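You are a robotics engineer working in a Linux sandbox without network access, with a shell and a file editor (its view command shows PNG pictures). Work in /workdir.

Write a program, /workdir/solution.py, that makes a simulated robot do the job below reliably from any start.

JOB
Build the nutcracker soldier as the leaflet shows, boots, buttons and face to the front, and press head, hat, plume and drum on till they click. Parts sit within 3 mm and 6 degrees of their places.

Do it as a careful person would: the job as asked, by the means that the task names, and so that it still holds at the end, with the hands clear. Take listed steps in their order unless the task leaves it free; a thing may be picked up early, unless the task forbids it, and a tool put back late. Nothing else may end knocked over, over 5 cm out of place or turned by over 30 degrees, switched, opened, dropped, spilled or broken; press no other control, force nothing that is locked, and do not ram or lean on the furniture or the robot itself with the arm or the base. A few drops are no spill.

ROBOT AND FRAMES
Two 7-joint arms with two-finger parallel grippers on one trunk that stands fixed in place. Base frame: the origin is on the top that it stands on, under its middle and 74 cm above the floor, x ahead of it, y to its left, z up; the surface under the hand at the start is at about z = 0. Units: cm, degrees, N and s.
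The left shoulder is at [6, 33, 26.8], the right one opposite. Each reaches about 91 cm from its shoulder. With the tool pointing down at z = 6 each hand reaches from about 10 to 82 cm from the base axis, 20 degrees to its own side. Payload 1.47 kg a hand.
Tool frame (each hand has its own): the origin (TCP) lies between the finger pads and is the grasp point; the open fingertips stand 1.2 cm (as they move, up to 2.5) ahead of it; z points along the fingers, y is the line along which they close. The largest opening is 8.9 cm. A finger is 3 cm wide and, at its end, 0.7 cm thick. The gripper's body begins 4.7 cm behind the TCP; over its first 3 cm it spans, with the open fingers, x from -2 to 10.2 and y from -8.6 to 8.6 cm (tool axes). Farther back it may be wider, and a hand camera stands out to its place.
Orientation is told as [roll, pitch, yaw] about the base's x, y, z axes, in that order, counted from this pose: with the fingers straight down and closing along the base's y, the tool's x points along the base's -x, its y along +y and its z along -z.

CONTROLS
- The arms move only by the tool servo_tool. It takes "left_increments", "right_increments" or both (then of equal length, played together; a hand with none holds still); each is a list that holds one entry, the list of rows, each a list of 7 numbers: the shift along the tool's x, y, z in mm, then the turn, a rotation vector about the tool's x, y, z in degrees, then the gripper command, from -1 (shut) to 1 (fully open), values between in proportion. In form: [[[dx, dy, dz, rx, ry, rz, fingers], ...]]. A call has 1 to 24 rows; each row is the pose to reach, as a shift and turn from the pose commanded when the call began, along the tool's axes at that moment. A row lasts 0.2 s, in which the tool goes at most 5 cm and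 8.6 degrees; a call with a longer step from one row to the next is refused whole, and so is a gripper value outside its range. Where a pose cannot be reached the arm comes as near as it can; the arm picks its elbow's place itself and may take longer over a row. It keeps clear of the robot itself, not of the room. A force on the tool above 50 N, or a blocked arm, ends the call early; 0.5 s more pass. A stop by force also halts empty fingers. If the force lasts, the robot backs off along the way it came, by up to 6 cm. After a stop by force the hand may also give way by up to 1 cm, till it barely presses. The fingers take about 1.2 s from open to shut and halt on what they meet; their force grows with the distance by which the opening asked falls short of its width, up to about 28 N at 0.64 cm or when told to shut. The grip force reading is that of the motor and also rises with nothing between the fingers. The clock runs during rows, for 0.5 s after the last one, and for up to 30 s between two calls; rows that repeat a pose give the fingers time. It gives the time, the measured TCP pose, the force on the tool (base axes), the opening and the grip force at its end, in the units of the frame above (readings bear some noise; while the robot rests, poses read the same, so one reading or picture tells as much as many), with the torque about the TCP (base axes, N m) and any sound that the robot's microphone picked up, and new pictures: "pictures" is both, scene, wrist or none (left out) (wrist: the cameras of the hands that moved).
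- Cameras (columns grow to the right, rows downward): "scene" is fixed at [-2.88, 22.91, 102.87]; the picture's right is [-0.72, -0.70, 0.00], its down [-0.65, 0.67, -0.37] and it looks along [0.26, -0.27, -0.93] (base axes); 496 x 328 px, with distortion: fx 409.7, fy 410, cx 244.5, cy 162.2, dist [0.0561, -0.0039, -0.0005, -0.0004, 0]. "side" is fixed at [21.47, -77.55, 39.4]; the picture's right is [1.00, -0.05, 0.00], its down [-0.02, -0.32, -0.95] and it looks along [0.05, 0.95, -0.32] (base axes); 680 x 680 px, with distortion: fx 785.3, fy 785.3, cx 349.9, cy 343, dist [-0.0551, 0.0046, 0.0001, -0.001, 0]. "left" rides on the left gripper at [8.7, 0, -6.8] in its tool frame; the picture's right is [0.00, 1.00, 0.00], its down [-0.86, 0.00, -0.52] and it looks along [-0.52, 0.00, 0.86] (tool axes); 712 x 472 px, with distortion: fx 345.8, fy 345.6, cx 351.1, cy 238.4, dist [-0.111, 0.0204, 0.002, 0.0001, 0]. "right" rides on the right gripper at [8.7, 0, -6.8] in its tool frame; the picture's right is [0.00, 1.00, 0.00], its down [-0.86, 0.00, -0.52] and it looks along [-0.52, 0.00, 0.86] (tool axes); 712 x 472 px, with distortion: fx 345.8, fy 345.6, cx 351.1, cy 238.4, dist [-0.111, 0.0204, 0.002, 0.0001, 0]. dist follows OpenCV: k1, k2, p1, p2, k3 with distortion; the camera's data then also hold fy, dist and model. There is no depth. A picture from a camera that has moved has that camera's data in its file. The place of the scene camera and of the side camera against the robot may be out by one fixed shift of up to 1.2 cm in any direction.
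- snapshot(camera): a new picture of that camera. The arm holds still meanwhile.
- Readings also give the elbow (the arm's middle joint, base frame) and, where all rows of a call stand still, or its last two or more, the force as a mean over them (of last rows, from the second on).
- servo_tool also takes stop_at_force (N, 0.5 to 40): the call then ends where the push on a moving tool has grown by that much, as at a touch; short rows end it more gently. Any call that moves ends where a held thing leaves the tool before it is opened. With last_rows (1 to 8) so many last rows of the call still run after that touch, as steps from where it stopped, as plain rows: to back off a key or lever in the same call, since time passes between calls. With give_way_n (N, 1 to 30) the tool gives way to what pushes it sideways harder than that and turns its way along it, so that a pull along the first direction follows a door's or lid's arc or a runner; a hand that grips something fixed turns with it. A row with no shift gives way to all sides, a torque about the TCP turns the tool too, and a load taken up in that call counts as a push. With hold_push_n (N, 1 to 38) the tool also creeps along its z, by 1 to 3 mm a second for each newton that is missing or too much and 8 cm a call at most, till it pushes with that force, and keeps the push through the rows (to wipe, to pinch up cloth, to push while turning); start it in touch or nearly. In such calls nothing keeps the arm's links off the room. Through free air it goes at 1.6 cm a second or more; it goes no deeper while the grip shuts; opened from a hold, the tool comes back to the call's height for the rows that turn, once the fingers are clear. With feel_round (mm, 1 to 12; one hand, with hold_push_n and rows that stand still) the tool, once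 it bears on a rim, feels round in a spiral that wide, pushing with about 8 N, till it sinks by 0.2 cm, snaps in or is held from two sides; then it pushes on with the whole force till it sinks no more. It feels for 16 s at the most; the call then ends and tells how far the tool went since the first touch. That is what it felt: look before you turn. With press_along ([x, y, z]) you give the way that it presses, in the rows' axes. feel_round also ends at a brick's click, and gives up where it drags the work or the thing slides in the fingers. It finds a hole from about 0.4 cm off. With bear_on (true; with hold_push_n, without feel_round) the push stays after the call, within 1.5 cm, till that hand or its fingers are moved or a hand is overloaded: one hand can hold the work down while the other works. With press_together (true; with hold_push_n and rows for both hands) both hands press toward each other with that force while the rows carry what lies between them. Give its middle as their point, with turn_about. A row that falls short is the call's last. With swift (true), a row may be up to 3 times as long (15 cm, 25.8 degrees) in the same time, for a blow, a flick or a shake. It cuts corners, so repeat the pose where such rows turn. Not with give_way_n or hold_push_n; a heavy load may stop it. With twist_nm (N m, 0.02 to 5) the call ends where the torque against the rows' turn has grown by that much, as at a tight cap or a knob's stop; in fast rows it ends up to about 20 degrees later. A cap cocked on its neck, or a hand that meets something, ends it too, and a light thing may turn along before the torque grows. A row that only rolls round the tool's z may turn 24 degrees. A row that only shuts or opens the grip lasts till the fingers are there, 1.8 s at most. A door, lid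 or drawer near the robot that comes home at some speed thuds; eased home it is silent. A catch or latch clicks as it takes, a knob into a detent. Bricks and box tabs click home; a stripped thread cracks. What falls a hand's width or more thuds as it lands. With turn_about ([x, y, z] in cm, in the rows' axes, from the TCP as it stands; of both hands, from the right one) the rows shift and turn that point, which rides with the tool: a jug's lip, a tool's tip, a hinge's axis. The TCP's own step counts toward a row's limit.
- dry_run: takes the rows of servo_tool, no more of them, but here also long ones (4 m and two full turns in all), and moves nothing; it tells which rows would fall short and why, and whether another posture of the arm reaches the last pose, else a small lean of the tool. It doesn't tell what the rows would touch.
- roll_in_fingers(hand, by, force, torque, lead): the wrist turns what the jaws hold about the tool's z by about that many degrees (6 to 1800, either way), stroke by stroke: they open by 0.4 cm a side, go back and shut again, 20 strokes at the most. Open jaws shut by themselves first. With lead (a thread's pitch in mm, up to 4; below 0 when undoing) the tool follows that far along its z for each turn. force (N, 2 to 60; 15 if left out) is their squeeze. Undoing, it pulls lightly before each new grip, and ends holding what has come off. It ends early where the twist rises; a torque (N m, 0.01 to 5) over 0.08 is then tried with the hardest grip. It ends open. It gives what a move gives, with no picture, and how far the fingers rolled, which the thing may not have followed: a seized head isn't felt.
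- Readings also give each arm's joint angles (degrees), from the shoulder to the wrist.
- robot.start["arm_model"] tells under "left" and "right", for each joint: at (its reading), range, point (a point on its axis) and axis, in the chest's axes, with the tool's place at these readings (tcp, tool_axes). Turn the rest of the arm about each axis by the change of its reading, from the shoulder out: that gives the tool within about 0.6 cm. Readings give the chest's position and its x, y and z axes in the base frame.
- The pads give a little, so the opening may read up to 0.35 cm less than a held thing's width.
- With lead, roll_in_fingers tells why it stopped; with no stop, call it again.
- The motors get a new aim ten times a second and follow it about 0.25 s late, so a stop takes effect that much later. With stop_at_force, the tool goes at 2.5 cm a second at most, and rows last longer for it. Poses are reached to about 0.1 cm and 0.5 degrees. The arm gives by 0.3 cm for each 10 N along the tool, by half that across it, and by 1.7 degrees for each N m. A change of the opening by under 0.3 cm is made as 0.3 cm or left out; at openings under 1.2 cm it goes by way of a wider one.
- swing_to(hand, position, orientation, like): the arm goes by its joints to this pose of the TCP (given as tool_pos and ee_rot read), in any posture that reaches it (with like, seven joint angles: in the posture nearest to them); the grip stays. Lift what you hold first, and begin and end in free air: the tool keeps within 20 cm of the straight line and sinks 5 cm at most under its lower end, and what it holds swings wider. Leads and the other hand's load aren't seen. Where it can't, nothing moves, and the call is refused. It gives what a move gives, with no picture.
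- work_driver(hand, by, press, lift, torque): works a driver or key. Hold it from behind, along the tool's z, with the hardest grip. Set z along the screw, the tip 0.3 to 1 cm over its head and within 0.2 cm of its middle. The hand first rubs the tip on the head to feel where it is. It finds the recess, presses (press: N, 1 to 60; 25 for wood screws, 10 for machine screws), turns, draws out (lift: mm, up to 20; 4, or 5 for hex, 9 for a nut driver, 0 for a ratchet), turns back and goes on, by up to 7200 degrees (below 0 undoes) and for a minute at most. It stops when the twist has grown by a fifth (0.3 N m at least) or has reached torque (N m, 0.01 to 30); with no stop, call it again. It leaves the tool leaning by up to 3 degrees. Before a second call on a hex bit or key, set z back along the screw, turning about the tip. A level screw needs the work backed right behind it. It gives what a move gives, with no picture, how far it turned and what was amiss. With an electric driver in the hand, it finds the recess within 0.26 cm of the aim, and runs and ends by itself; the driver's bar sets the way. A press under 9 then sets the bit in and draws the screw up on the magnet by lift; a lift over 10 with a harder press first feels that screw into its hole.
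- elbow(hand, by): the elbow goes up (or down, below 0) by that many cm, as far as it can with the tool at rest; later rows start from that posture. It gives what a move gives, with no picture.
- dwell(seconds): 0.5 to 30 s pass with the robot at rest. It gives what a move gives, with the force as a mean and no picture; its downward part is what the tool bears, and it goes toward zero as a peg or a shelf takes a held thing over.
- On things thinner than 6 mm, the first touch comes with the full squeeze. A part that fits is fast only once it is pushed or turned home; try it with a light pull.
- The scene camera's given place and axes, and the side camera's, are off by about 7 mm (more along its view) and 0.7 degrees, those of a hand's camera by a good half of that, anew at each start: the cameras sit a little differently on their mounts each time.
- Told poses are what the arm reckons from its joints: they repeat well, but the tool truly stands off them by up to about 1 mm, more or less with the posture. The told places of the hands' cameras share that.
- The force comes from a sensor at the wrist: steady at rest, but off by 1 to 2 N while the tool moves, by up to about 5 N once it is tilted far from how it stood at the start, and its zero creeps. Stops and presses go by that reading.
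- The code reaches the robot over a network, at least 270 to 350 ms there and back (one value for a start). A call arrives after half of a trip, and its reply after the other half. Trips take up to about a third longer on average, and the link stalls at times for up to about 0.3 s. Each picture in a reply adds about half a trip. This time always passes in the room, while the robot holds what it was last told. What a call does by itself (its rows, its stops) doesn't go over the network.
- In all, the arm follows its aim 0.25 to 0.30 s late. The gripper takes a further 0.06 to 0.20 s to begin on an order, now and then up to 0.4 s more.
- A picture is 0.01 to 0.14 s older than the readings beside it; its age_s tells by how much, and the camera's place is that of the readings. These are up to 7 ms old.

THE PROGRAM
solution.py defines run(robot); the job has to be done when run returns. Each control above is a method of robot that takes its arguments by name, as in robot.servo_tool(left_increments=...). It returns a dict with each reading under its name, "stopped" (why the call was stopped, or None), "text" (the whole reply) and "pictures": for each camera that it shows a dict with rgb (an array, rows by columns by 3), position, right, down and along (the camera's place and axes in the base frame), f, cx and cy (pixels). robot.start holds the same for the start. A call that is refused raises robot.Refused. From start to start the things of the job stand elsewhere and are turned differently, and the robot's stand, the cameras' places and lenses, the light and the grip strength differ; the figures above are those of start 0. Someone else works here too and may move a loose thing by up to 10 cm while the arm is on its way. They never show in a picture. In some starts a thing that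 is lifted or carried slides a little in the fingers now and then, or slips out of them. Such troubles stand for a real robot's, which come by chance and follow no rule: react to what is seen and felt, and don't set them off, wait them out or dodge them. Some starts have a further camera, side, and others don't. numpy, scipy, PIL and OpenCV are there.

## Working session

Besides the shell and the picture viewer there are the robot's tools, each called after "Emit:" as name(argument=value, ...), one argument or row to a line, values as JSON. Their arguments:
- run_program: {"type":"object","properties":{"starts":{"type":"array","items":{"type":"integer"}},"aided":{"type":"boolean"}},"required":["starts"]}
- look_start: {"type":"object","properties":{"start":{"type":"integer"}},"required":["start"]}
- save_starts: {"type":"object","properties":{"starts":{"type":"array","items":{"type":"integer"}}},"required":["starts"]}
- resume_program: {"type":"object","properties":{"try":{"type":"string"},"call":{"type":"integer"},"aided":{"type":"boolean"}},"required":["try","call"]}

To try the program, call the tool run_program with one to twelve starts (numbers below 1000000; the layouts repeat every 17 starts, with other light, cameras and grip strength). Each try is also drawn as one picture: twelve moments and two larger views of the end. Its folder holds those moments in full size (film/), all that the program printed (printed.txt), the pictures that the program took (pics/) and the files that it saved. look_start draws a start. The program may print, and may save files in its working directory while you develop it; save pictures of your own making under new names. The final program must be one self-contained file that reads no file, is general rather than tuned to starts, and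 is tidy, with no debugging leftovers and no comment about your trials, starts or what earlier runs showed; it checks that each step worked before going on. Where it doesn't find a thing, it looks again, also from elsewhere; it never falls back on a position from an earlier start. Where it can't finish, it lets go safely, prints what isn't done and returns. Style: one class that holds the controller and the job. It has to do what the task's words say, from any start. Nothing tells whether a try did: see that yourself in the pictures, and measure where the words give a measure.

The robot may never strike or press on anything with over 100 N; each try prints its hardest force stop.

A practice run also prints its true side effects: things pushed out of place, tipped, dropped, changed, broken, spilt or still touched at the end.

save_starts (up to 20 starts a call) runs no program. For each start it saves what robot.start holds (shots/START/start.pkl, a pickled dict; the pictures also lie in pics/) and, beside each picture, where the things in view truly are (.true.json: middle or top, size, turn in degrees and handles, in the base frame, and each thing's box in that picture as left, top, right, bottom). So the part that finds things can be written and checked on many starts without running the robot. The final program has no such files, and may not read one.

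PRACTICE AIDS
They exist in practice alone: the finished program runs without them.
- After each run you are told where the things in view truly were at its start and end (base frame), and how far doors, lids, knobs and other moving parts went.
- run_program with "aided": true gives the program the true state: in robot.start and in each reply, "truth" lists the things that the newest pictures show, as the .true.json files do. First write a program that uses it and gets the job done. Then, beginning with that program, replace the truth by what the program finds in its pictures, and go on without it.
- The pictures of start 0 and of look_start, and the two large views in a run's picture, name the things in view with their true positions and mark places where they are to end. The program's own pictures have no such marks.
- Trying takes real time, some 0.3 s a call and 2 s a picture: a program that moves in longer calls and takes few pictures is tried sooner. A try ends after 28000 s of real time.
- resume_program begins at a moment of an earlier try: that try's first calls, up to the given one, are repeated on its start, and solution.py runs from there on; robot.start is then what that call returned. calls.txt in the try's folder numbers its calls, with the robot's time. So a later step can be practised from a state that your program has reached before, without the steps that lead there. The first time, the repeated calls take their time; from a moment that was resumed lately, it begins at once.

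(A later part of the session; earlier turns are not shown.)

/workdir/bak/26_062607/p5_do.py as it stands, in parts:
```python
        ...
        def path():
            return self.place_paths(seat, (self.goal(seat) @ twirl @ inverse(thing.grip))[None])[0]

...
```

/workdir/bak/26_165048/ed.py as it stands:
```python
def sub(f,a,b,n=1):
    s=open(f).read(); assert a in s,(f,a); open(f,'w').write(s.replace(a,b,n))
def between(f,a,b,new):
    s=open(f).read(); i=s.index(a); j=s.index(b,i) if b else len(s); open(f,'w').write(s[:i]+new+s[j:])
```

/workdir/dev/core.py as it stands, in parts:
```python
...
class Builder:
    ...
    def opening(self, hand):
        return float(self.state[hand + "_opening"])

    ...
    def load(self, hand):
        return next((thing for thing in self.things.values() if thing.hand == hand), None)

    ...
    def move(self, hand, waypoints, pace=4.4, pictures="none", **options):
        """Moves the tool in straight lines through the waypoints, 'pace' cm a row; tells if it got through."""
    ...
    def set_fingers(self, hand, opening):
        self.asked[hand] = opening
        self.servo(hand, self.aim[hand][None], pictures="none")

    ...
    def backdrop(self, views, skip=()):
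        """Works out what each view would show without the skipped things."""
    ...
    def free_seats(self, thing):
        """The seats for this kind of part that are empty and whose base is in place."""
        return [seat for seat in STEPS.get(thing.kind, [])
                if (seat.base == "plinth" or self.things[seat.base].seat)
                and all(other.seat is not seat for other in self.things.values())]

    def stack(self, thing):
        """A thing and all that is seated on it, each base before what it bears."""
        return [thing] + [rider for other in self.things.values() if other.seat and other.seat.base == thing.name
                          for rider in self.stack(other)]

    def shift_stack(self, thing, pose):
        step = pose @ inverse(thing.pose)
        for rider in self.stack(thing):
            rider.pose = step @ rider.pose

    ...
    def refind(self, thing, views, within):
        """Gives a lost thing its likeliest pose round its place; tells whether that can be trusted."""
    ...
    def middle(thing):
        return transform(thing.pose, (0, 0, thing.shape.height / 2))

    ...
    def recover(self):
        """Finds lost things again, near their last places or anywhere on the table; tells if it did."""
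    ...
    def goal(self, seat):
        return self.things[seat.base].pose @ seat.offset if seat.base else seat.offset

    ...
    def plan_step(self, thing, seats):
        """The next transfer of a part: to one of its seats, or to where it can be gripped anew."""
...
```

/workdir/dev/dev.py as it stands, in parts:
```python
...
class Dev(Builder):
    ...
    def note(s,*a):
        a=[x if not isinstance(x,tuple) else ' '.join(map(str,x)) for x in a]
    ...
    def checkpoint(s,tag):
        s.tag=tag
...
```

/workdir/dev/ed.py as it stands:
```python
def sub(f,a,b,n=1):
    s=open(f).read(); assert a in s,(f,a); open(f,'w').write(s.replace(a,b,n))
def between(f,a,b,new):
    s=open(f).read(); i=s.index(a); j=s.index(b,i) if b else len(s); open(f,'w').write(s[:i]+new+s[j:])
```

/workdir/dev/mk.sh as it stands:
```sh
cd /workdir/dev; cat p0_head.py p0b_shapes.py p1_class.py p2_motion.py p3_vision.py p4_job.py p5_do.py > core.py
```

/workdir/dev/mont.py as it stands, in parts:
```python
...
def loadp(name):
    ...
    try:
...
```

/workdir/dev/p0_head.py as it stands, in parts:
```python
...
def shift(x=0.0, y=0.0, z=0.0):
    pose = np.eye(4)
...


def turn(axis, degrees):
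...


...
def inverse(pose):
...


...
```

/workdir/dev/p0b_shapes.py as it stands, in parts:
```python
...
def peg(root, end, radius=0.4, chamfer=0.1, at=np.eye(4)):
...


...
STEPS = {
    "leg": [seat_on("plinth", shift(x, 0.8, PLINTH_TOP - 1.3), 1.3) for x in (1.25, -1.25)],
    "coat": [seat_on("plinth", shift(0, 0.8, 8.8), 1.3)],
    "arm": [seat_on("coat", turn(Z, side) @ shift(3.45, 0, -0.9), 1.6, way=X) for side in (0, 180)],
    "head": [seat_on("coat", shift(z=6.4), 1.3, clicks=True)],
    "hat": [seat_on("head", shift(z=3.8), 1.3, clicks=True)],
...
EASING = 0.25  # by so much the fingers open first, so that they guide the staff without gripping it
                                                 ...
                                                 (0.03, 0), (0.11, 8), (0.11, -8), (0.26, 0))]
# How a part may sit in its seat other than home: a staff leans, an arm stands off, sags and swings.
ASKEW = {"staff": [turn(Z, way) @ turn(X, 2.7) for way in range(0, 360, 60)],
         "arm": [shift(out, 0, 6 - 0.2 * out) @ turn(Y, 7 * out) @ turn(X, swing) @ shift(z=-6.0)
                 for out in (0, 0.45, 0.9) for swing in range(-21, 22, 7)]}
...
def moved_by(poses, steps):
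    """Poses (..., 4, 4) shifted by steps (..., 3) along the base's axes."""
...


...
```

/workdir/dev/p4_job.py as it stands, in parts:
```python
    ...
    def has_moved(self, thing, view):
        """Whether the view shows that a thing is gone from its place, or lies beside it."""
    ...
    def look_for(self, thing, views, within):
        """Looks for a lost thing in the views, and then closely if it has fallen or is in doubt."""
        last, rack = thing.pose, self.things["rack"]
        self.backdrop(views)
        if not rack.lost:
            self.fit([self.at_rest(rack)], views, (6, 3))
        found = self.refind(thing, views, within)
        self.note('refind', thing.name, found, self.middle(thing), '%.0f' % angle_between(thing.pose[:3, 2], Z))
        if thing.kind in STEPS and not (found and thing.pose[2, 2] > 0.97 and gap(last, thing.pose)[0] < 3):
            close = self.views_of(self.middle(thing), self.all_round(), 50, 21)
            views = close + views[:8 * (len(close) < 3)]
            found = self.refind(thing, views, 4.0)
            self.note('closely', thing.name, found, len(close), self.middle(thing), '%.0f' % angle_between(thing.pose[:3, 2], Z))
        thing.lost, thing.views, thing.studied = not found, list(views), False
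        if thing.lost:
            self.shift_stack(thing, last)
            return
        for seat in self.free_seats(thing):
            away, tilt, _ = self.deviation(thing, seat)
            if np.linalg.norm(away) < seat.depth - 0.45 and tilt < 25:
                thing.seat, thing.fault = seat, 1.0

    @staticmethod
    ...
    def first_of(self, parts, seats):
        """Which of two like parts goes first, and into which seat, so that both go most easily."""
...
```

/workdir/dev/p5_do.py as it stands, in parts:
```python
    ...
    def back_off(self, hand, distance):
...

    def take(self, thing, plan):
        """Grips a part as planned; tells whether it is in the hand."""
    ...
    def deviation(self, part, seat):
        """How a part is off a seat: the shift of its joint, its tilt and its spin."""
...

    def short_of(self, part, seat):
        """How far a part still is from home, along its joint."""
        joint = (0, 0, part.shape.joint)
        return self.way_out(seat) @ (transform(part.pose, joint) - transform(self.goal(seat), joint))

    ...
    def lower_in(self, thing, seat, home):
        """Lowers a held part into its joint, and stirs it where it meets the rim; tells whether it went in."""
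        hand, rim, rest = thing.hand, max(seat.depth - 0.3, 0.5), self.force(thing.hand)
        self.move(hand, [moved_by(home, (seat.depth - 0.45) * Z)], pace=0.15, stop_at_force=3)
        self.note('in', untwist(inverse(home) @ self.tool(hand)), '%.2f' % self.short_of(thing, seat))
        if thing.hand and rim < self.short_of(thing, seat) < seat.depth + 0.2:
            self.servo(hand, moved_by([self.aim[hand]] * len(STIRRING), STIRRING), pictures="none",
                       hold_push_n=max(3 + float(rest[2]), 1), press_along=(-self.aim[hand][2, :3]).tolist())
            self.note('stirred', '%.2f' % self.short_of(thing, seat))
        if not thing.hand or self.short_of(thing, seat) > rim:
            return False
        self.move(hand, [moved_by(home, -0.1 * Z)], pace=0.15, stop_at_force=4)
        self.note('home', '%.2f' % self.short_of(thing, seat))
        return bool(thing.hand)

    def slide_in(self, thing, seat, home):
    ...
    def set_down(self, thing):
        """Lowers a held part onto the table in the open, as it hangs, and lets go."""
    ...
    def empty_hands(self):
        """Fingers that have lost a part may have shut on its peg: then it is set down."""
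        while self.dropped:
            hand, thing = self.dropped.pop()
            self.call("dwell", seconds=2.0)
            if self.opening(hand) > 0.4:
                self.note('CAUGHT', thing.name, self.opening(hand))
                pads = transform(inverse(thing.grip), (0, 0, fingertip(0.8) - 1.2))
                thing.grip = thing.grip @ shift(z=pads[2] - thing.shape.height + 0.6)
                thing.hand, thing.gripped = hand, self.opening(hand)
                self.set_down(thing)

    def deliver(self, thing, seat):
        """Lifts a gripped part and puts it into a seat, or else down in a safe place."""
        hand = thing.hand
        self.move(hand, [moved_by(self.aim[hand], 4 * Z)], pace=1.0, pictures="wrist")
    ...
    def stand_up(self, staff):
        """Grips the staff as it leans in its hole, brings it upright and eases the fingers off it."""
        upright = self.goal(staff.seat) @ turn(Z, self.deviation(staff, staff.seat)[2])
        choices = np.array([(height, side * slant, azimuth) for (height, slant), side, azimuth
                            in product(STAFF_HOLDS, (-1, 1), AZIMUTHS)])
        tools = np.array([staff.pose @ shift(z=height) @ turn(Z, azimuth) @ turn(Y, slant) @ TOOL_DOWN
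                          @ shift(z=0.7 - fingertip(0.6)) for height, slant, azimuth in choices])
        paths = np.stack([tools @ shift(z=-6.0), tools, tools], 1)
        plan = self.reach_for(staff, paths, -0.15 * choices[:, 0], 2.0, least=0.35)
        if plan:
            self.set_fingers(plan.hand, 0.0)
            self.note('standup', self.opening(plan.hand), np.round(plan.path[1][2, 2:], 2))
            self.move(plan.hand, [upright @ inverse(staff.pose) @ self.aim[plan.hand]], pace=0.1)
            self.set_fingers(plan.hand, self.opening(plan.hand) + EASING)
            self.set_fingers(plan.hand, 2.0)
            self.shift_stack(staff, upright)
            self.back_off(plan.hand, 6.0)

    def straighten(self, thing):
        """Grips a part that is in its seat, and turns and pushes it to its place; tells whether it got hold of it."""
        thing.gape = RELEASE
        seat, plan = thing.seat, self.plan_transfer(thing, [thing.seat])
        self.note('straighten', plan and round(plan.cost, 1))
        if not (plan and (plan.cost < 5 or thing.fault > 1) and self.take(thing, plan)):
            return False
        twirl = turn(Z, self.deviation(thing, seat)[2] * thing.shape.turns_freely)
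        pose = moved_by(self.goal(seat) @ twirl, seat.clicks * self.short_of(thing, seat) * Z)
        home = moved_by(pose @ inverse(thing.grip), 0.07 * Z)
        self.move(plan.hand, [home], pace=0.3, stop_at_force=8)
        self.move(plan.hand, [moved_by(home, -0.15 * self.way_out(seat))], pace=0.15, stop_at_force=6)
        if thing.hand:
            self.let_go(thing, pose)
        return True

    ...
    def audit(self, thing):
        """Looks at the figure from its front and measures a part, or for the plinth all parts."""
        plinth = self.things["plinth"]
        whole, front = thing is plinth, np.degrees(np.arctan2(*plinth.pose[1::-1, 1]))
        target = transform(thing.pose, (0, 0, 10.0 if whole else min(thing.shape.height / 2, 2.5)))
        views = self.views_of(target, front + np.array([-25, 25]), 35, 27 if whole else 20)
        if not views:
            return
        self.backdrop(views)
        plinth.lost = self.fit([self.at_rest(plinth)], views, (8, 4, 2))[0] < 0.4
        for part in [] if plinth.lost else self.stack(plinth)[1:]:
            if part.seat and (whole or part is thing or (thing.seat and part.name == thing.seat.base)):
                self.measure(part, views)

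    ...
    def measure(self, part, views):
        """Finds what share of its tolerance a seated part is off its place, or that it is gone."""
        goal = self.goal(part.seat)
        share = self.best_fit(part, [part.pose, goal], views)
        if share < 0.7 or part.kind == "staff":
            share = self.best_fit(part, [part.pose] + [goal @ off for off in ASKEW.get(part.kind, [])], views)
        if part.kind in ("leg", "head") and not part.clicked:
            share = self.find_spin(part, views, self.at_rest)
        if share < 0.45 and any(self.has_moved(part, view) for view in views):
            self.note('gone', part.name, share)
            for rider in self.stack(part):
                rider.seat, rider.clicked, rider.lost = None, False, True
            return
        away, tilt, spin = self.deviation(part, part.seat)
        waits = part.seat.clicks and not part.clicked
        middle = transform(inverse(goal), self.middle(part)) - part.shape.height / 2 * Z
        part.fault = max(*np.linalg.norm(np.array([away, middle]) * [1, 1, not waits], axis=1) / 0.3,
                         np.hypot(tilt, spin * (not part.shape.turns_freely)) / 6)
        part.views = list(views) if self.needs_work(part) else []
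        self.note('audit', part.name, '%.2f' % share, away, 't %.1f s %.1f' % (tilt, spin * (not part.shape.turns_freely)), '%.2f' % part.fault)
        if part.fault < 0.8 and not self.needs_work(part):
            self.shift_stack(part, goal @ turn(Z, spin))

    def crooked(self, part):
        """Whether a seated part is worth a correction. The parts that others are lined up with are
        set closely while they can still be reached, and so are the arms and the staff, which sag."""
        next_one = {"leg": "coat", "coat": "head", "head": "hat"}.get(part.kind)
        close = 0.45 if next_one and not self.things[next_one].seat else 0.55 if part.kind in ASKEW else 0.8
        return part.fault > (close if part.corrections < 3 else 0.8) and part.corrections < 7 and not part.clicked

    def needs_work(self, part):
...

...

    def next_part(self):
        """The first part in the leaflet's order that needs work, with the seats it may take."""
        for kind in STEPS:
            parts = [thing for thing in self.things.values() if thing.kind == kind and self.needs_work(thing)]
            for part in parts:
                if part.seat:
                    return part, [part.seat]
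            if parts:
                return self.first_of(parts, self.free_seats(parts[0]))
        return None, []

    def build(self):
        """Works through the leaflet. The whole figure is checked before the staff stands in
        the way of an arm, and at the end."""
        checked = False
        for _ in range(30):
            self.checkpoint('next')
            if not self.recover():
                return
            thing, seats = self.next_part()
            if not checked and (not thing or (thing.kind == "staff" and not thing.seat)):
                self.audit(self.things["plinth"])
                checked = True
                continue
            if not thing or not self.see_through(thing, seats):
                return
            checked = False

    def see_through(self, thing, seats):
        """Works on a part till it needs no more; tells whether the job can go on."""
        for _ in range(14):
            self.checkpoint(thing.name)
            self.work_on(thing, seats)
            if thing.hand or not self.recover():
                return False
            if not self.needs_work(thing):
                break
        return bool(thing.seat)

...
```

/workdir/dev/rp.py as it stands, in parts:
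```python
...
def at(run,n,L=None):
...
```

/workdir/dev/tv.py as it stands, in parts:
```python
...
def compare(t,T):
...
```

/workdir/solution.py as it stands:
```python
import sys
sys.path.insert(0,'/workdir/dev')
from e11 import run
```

View /workdir/view/a.png

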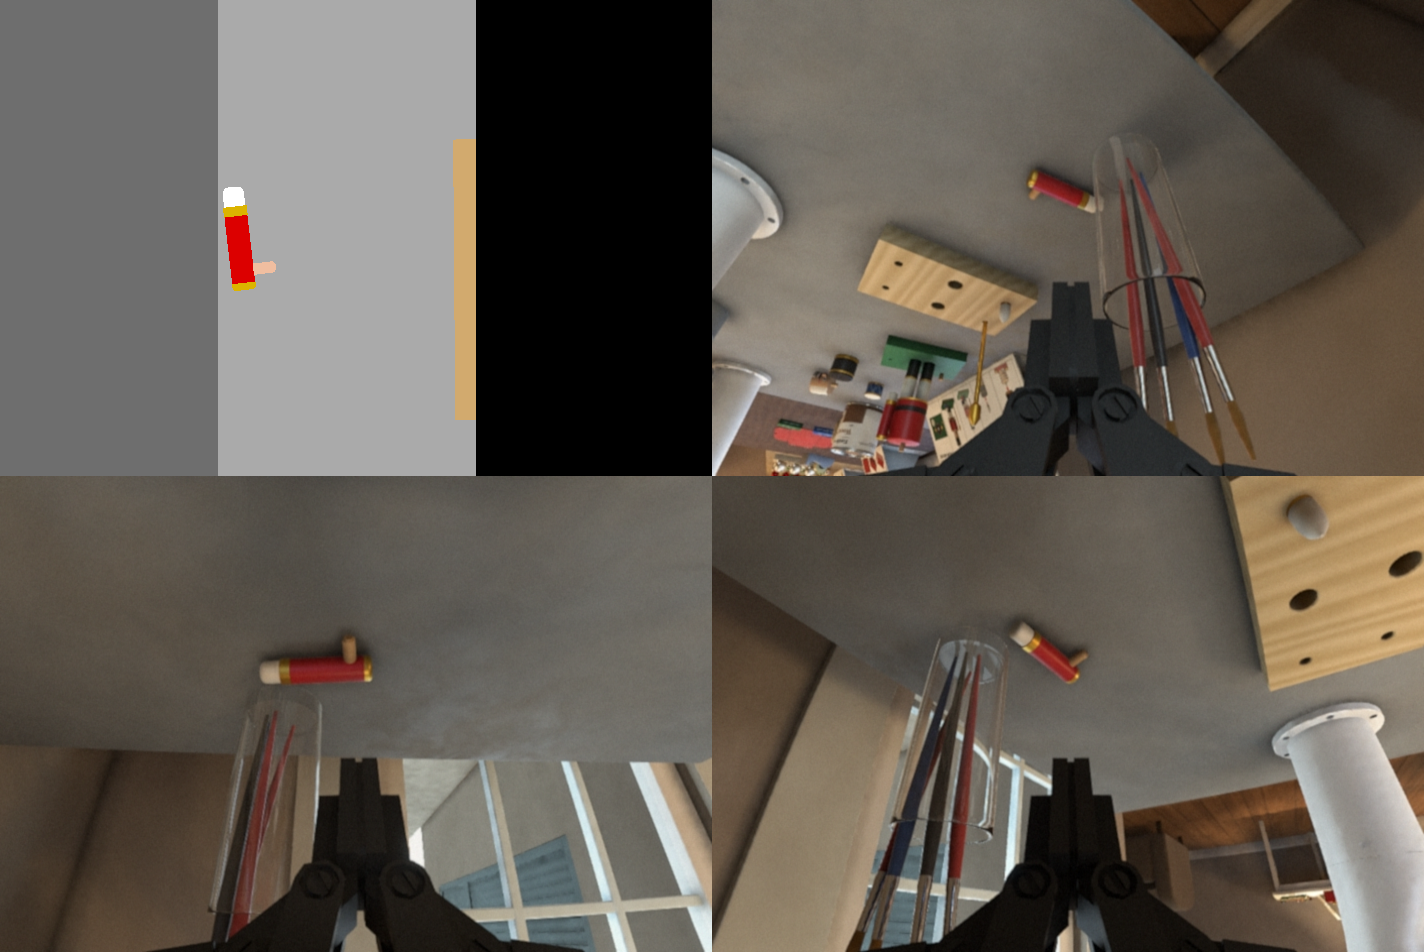

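```bash
cd /workdir/dev; sh bak.sh; grep -n "Record" p0_head.py | head -3; cat > e_.py <<'E'
from ed import *
sub('p0b_shapes.py','''# How a part may sit in its seat other than home: a staff leans, an arm stands off, sags and swings.
ASKEW = {"staff": [turn(Z, way) @ turn(X, 2.7) for way in range(0, 360, 60)],
''','''# How a part may be in its seat other than home: a staff leans, an arm stands off, sags and swings,
# and a part with a bore tips over the end of its peg.
TIPPED = [turn(Z, way) @ shift(z=0.035 * tilt) @ turn(X, tilt) @ turn(Z, -way)
          for way in range(0, 360, 45) for tilt in (12, 22, 32)]
ASKEW = {"head": TIPPED, "hat": TIPPED, "drum": TIPPED,
         "staff": [turn(Z, way) @ turn(X, 2.7) for way in range(0, 360, 60)],
''')
sub('p4_job.py','''            away, tilt, _ = self.deviation(thing, seat)
            if np.linalg.norm(away) < seat.depth - 0.45 and tilt < 25:
                thing.seat, thing.fault = seat, 1.0
''','''            if self.sits_in(thing, seat):
                thing.seat, thing.fault = seat, 1.0
''')
sub('p5_do.py','''    def short_of(self, part, seat):''','''    def sits_in(self, part, seat):
        away, tilt, _ = self.deviation(part, seat)
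        return np.linalg.norm(away) < seat.depth - 0.45 and tilt < 25

    def short_of(self, part, seat):''')
sub('p5_do.py','''        self.move(hand, [moved_by(home, -0.1 * Z)], pace=0.15, stop_at_force=4)
        self.note('home', '%.2f' % self.short_of(thing, seat))
        return bool(thing.hand)
''','''        for force in (4, 4, 5, 6):
            self.move(hand, [moved_by(home, -0.1 * Z)], pace=0.15, stop_at_force=force)
            self.note('home', '%.2f' % self.short_of(thing, seat))
            if not thing.hand or self.short_of(thing, seat) < 0.7:
                return bool(thing.hand)
        return False
''')
sub('p5_do.py','''            self.set_down(thing)

    def reach_for(''','''            self.set_down(thing)
        if not thing.lost:
            self.audit(self.things["plinth"])

    def reach_for(''')
between('p5_do.py','''        plan = self.reach_for(staff, paths''','''    def straighten(''','''        for opening in (2.0, 1.5):
            plan = self.reach_for(staff, paths, -0.15 * choices[:, 0], opening, least=0.3)
            if plan:
                self.set_fingers(plan.hand, 0.0)
                self.note('standup', self.opening(plan.hand), np.round(plan.path[1][2, 2:], 2))
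                self.move(plan.hand, [upright @ inverse(staff.pose) @ self.aim[plan.hand]], pace=0.1)
                self.set_fingers(plan.hand, self.opening(plan.hand) + EASING)
                self.set_fingers(plan.hand, opening)
                self.shift_stack(staff, upright)
                self.back_off(plan.hand, 6.0)
                return

''')
sub('p5_do.py','''        """Looks at the figure from its front and measures a part, or for the plinth all parts."""''',
'''        """Looks at the figure from its front and measures a part, or for the plinth all parts.

        A part in the hand hides too much, so then only the plinth is measured.
        """''')
sub('p5_do.py','''        for part in [] if plinth.lost else self.stack(plinth)[1:]:''','''        for part in [] if plinth.lost or self.load(views[0].hand) else self.stack(plinth)[1:]:''')
sub('p5_do.py','''        if share < 0.45 and any(self.has_moved(part, view) for view in views):
''','''        gone = share < 0.45 and any(self.has_moved(part, view) for view in views)
        if not part.clicked and (gone or not self.sits_in(part, part.seat)):
''')
sub('p5_do.py','''0.55 if part.kind in ASKEW else 0.8''','''0.55 if part.kind in ("arm", "staff") else 0.8''')
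between('p5_do.py','''    def next_part(self):''','''    def build(self):''','''    def pending(self):
        """The parts that need work, of the first step in the leaflet that has any."""
        parts = [thing for kind in STEPS for thing in self.things.values()
                 if thing.kind == kind and self.needs_work(thing)]
        return [part for part in parts if part.kind == parts[0].kind]

    def next_part(self):
        """The part to work on next, with the seats it may take."""
        parts = self.pending()
        for part in parts:
            if part.seat:
                return part, [part.seat]
        return self.first_of(parts, self.free_seats(parts[0])) if parts else (None, [])

''')
sub('p5_do.py','''        for _ in range(30):
            self.checkpoint('next')''','''        for _ in range(40):
            self.checkpoint('next')''')
sub('p5_do.py','''        """Works on a part till it needs no more; tells whether the job can go on."""''','''        """Works on a part till it is done, or an earlier one needs work; tells whether the job can go on."""''')
sub('p5_do.py','''            if not self.needs_work(thing):
                break
        return bool(thing.seat)''','''            if thing.name not in [part.name for part in self.pending()]:
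                return True
        return bool(thing.seat)''')
E
PYTHONPATH=. python e_.py; sh mk.sh; cat q44.py; cat dev.py | head -90
```

```text
7:from types import SimpleNamespace as Record
130:    return Record(pose=np.eye(4), paint=paint, points=points, centre=centre,
161:    return [Record(**{**vars(one), "pose": pose @ one.pose}) for one in solids]
from rp import *
run='030_start101'; L=loadp(run)
ns=[r['n'] for t,r in L[1:] if 262<=r['n']<=271 and r.get('pictures')]; print(ns)
b,v,r=at(run,ns[-1],L); V=[at(run,n,L)[1] for n in ns[-2:]]
b.note=lambda *a:print(*a); t=b.things['one arm']; b.backdrop(V); 
t0=time.time(); b.measure(t,V); print(time.time()-t0, compare(t,r['truth']))
# refind
for lo,hi in ((272,278),(279,287),(301,303)):
    ns=[r['n'] for t,r in L[1:] if lo<=r['n']<=hi and r.get('pictures')]
    b,v,r=at(run,ns[-1],L); V=[at(run,n,L)[1] for n in ns[-3:]]; t=b.things['one arm']; t.seat=None; t.lost=True; b.backdrop(V)
    f=b.refind(t,V,6.0); print(ns,f,b.middle(t),[b.deviation(t,s) for s in b.free_seats(t)],compare(t,r['truth']))
from core import *
import pickle,time,sys,os,glob,traceback,warnings; warnings.simplefilter('ignore')
np.set_printoptions(precision=2,suppress=True,linewidth=220)
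ALLSEATS=[s for v in STEPS.values() for s in v]
class Dev(Builder):
    def __init__(s,robot):
        super().__init__(robot); s.log=open('log.pkl','wb'); s.first=robot.start; pickle.dump(('start',{k:v for k,v in robot.start.items() if k!='pictures'}),s.log); s.tag='survey'; s.n=0; s.out=open('notes.txt','w'); s.t0=time.time()
    def note(s,*a):
        a=[x if not isinstance(x,tuple) else ' '.join(map(str,x)) for x in a]
        print('%d %.0f'%(s.n,s.state['clock']),s.tag,*a,file=s.out,flush=True)
    def call(s,control,**a):
        s.n+=1
        try: r=super().call(control,**a)
        except s.robot.Refused as e: s.note('REFUSED',control,e,{k:np.round(v,1) for k,v in a.items() if k in('position','orientation','like')}); raise
        pickle.dump((s.tag,dict(r,n=s.n,args=(control,a),belief={k:(t.pose,t.hand) for k,t in s.things.items()},mount=dict(s.mount))),s.log); s.log.flush()
        if r.get('stopped'): s.note('STOP',r['stopped'][:70] if 'as was asked' not in r['stopped'] else 'touch')
        if r.get('heard'): s.note('HEARD',r['heard'])
        return r
    def recover(s):
        s.empty_hands()
        if s.lost_things():
            s.note('recover',[t.name for t in s.lost_things()]); super().recover(); s.note('still lost',[t.name for t in s.lost_things()])
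        return not s.lost_things()
    def checkpoint(s,tag):
        s.tag=tag
        T={k:{a:(v if a!='seat' or v is None else [i for i,x in enumerate(ALLSEATS) if x is v][0]) for a,v in vars(t).items() if a not in('shape','views')} for k,t in s.things.items()}
        pickle.dump((T,s.mount,s.asked,s.aim),open('cp%d.pkl'%s.n,'wb'))
    def restore(s,folder,n):
        T,s.mount,s.asked,s.aim=pickle.load(open(f'{folder}/cp{n}.pkl','rb')); s.n=n
        for k,t in T.items():
            vars(s.things[k]).update(t,studied=False)
            if t['seat'] is not None: s.things[k].seat=ALLSEATS[t['seat']]
def run(robot,Dev=Dev):
    resumed=robot.start['clock']>0
    if resumed:
        folder,n=open('/workdir/dev/resume.txt').read().split(); folder='/workdir/runs/'+folder; now=robot.start
        b=Dev(Record(start=pickle.load(open(folder+'/start.pkl','rb')))); b.robot=robot; b.state=now; b.restore(folder,int(n)); pickle.dump(b.first,open('start.pkl','wb'))
    else: b=Dev(robot); pickle.dump(robot.start,open('start.pkl','wb'))
    try:
        if not resumed: b.look_round()
        b.build(); b.finish()
    except Exception: print(traceback.format_exc()[-900:])
    finally:
        import resource; print('real %.0f cpu %.0f mem %.0f'%(time.time()-b.t0,time.process_time(),resource.getrusage(0).ru_maxrss/1e3))
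```

```bash
cd /workdir/dev; export OMP_NUM_THREADS=1 OPENBLAS_NUM_THREADS=1; cat > e_.py <<'E'
from ed import *
sub('p5_do.py','''        if not thing.lost:
            self.audit(self.things["plinth"])
''','''        if not thing.hand and self.recover():
            self.audit(self.things["plinth"])
''')
E
PYTHONPATH=. python e_.py; sh mk.sh; cat > q54.py <<'E'
from rp import *
run='032_start117'; L=loadp(run)
b,v,r=at(run,177,L); V=[at(run,n,L)[1] for n in (176,177)]
b.note=lambda *a:print(*a); t=b.things['head']; t.seat=STEPS['head'][0]; b.backdrop(V); 
t0=time.time(); b.measure(t,V); print(time.time()-t0, compare(t,r['truth']),t.lost)
for lo,hi in ((178,182),(183,188),(201,208)):
    ns=[r['n'] for t,r in L[1:] if lo<=r['n']<=hi and r.get('pictures')]
    b,v,r=at(run,ns[-1],L); V=[at(run,n,L)[1] for n in ns[-3:]]; t=b.things['head']; t.seat=None; t.lost=True; b.backdrop(V)
    t.pose=b.goal(STEPS['head'][0])
    f=b.refind(t,V,13.0 if lo==178 else 4.); print(ns,f,b.middle(t),[b.deviation(t,s) for s in b.free_seats(t)],compare(t,r['truth']))
t.gape=1.6; p=b.plan_step(t,STEPS['head']); print(p and (p.hand,p.cost,p.seat.base))
E
python q54.py; ls ../runs/032_start117/cp*
```

```text
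gone head 0.9503105590062112
1.3766186237335205 (array([-0.05, -0.05,  0.07]), np.float64(0.5720062434548367), np.float64(-0.3115974353538533), {'name': 'soldier head', 'centre': [44.2, 14.8, 18.4], 'size': [4.2, 4.8, 5.1], 'yaw': 81.0, 'tilt': 31, 'foot_top_z': [14.8, 22.0]}) True
[179, 180, 182] False [60.46 22.95  2.56] [(array([ 14.53, -13.03, -15.27]), np.float64(0.145681746043839), np.float64(94.43642576421536))] (array([ 16.33,   8.38, -15.84]), np.float64(83.57885125763056), np.float64(-31.0), {'name': 'soldier head', 'centre': [44.2, 14.8, 18.4], 'size': [4.2, 4.8, 5.1], 'yaw': 81.0, 'tilt': 31, 'foot_top_z': [14.8, 22.0]})
[185, 187, 188] True [43.83 14.9  18.49] [(array([ 0.51, -0.1 ,  0.95]), np.float64(32.42957624114452), np.float64(2.16791706744157))] (array([-0.14,  0.02,  0.08]), np.float64(-8.775482706020966), np.float64(1.363132917569807), {'name': 'soldier head', 'centre': [44.2, 14.8, 18.4], 'size': [4.2, 4.8, 5.1], 'yaw': 81.0, 'tilt': 31, 'foot_top_z': [14.8, 22.0]})
[204, 208] False [39.31  9.62  4.36] [(array([ -5.19,   2.34, -13.41]), np.float64(0.145681746043839), np.float64(-70.14237987285874))] (array([ -4.89,  -5.42, -14.04]), np.float64(-81.0), np.float64(-31.0), {'name': 'soldier head', 'centre': [44.2, 14.8, 18.4], 'size': [4.2, 4.8, 5.1], 'yaw': 81.0, 'tilt': 31, 'foot_top_z': [14.8, 22.0]})
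('left', np.float64(1.0248295109718661), 'coat')
../runs/032_start117/cp102.pkl
../runs/032_start117/cp118.pkl
../runs/032_start117/cp142.pkl
../runs/032_start117/cp160.pkl
../runs/032_start117/cp27.pkl
../runs/032_start117/cp46.pkl
../runs/032_start117/cp73.pkl
../runs/032_start117/cp91.pkl
```

```bash
cd /workdir/dev; cat > e_.py <<'E'
from ed import *
sub('p5_do.py','''                rider.seat, rider.clicked, rider.lost = None, False, True
            return
''','''                rider.seat, rider.clicked, rider.lost = None, False, True
            part.lost, part.views = share < 0.7, list(views)
            return
''')
sub('p5_do.py','''"""Finds what share of its tolerance a seated part is off its place, or that it is gone."""''','''"""Finds what share of its tolerance a seated part is off its place, or that it has come out."""''')
E
PYTHONPATH=. python e_.py; sh mk.sh; sh bak.sh; cat e11.py; cat stub.py; cp stub.py ../solution.py
```

```text
"""drop injection: a carried part is let fall in mid-carry, once per part with some chance"""
from dev import *
import dev
class E(Dev):
    P=.45
    def __init__(s,robot):
        super().__init__(robot); s.rng=np.random.default_rng(int(abs(robot.start['left_tool_pos'][0]*1000))+SEED); s.done=set(); s.armed=None
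    def measure_grip(s,t):
        super().measure_grip(t); s.armed=None
        if t.name not in s.done and s.rng.random()<s.P: s.armed=t; s.left=s.rng.uniform(3,35)
        s.done.add(t.name)
    def line_up(s,*a):
        s.armed=None; return super().line_up(*a)
    def call(s,control,**a):
        t=s.armed
        if t and t.hand and control=='servo_tool' and t.hand+'_increments' in a:
            h=t.hand; rows=np.array(a[h+'_increments'][0]); d=np.cumsum(np.linalg.norm(np.diff(np.vstack([[0,0,0],rows[:,:3]]),axis=0),axis=1))/10
            z=transform(s.aim[h],rows[:,:3]/10)[:,2]; hit=(d>s.left)|(z>24)
            if hit.any():
                k=hit.argmax(); rows=rows[:k+3]; rows[k:,6]=2*(t.shape.width+1.2)/FULL_OPENING-1; s.armed=None; s.note('INJECT',t.name,s.middle(t),'z %.0f'%z[k])
                rows=np.vstack([rows,rows[-1:],rows[-1:],rows[-1:]])[:24]
                super().call(control,**{h+'_increments':[rows.tolist()]},pictures='none')
                r=super().call(control,**{h+'_increments':[[[0,0,0,0,0,0,-1]]*4]},pictures=a.get('pictures','none')); r['stopped']='injected'
                return r
            s.left-=d[-1]
        return super().call(control,**a)
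SEED=0
def run(robot):
    import os
    dev.run(robot,E if int(os.getcwd().split('start')[-1])>=1000 else Dev)
import sys
sys.path.insert(0,'/workdir/dev')
from dev import run
```

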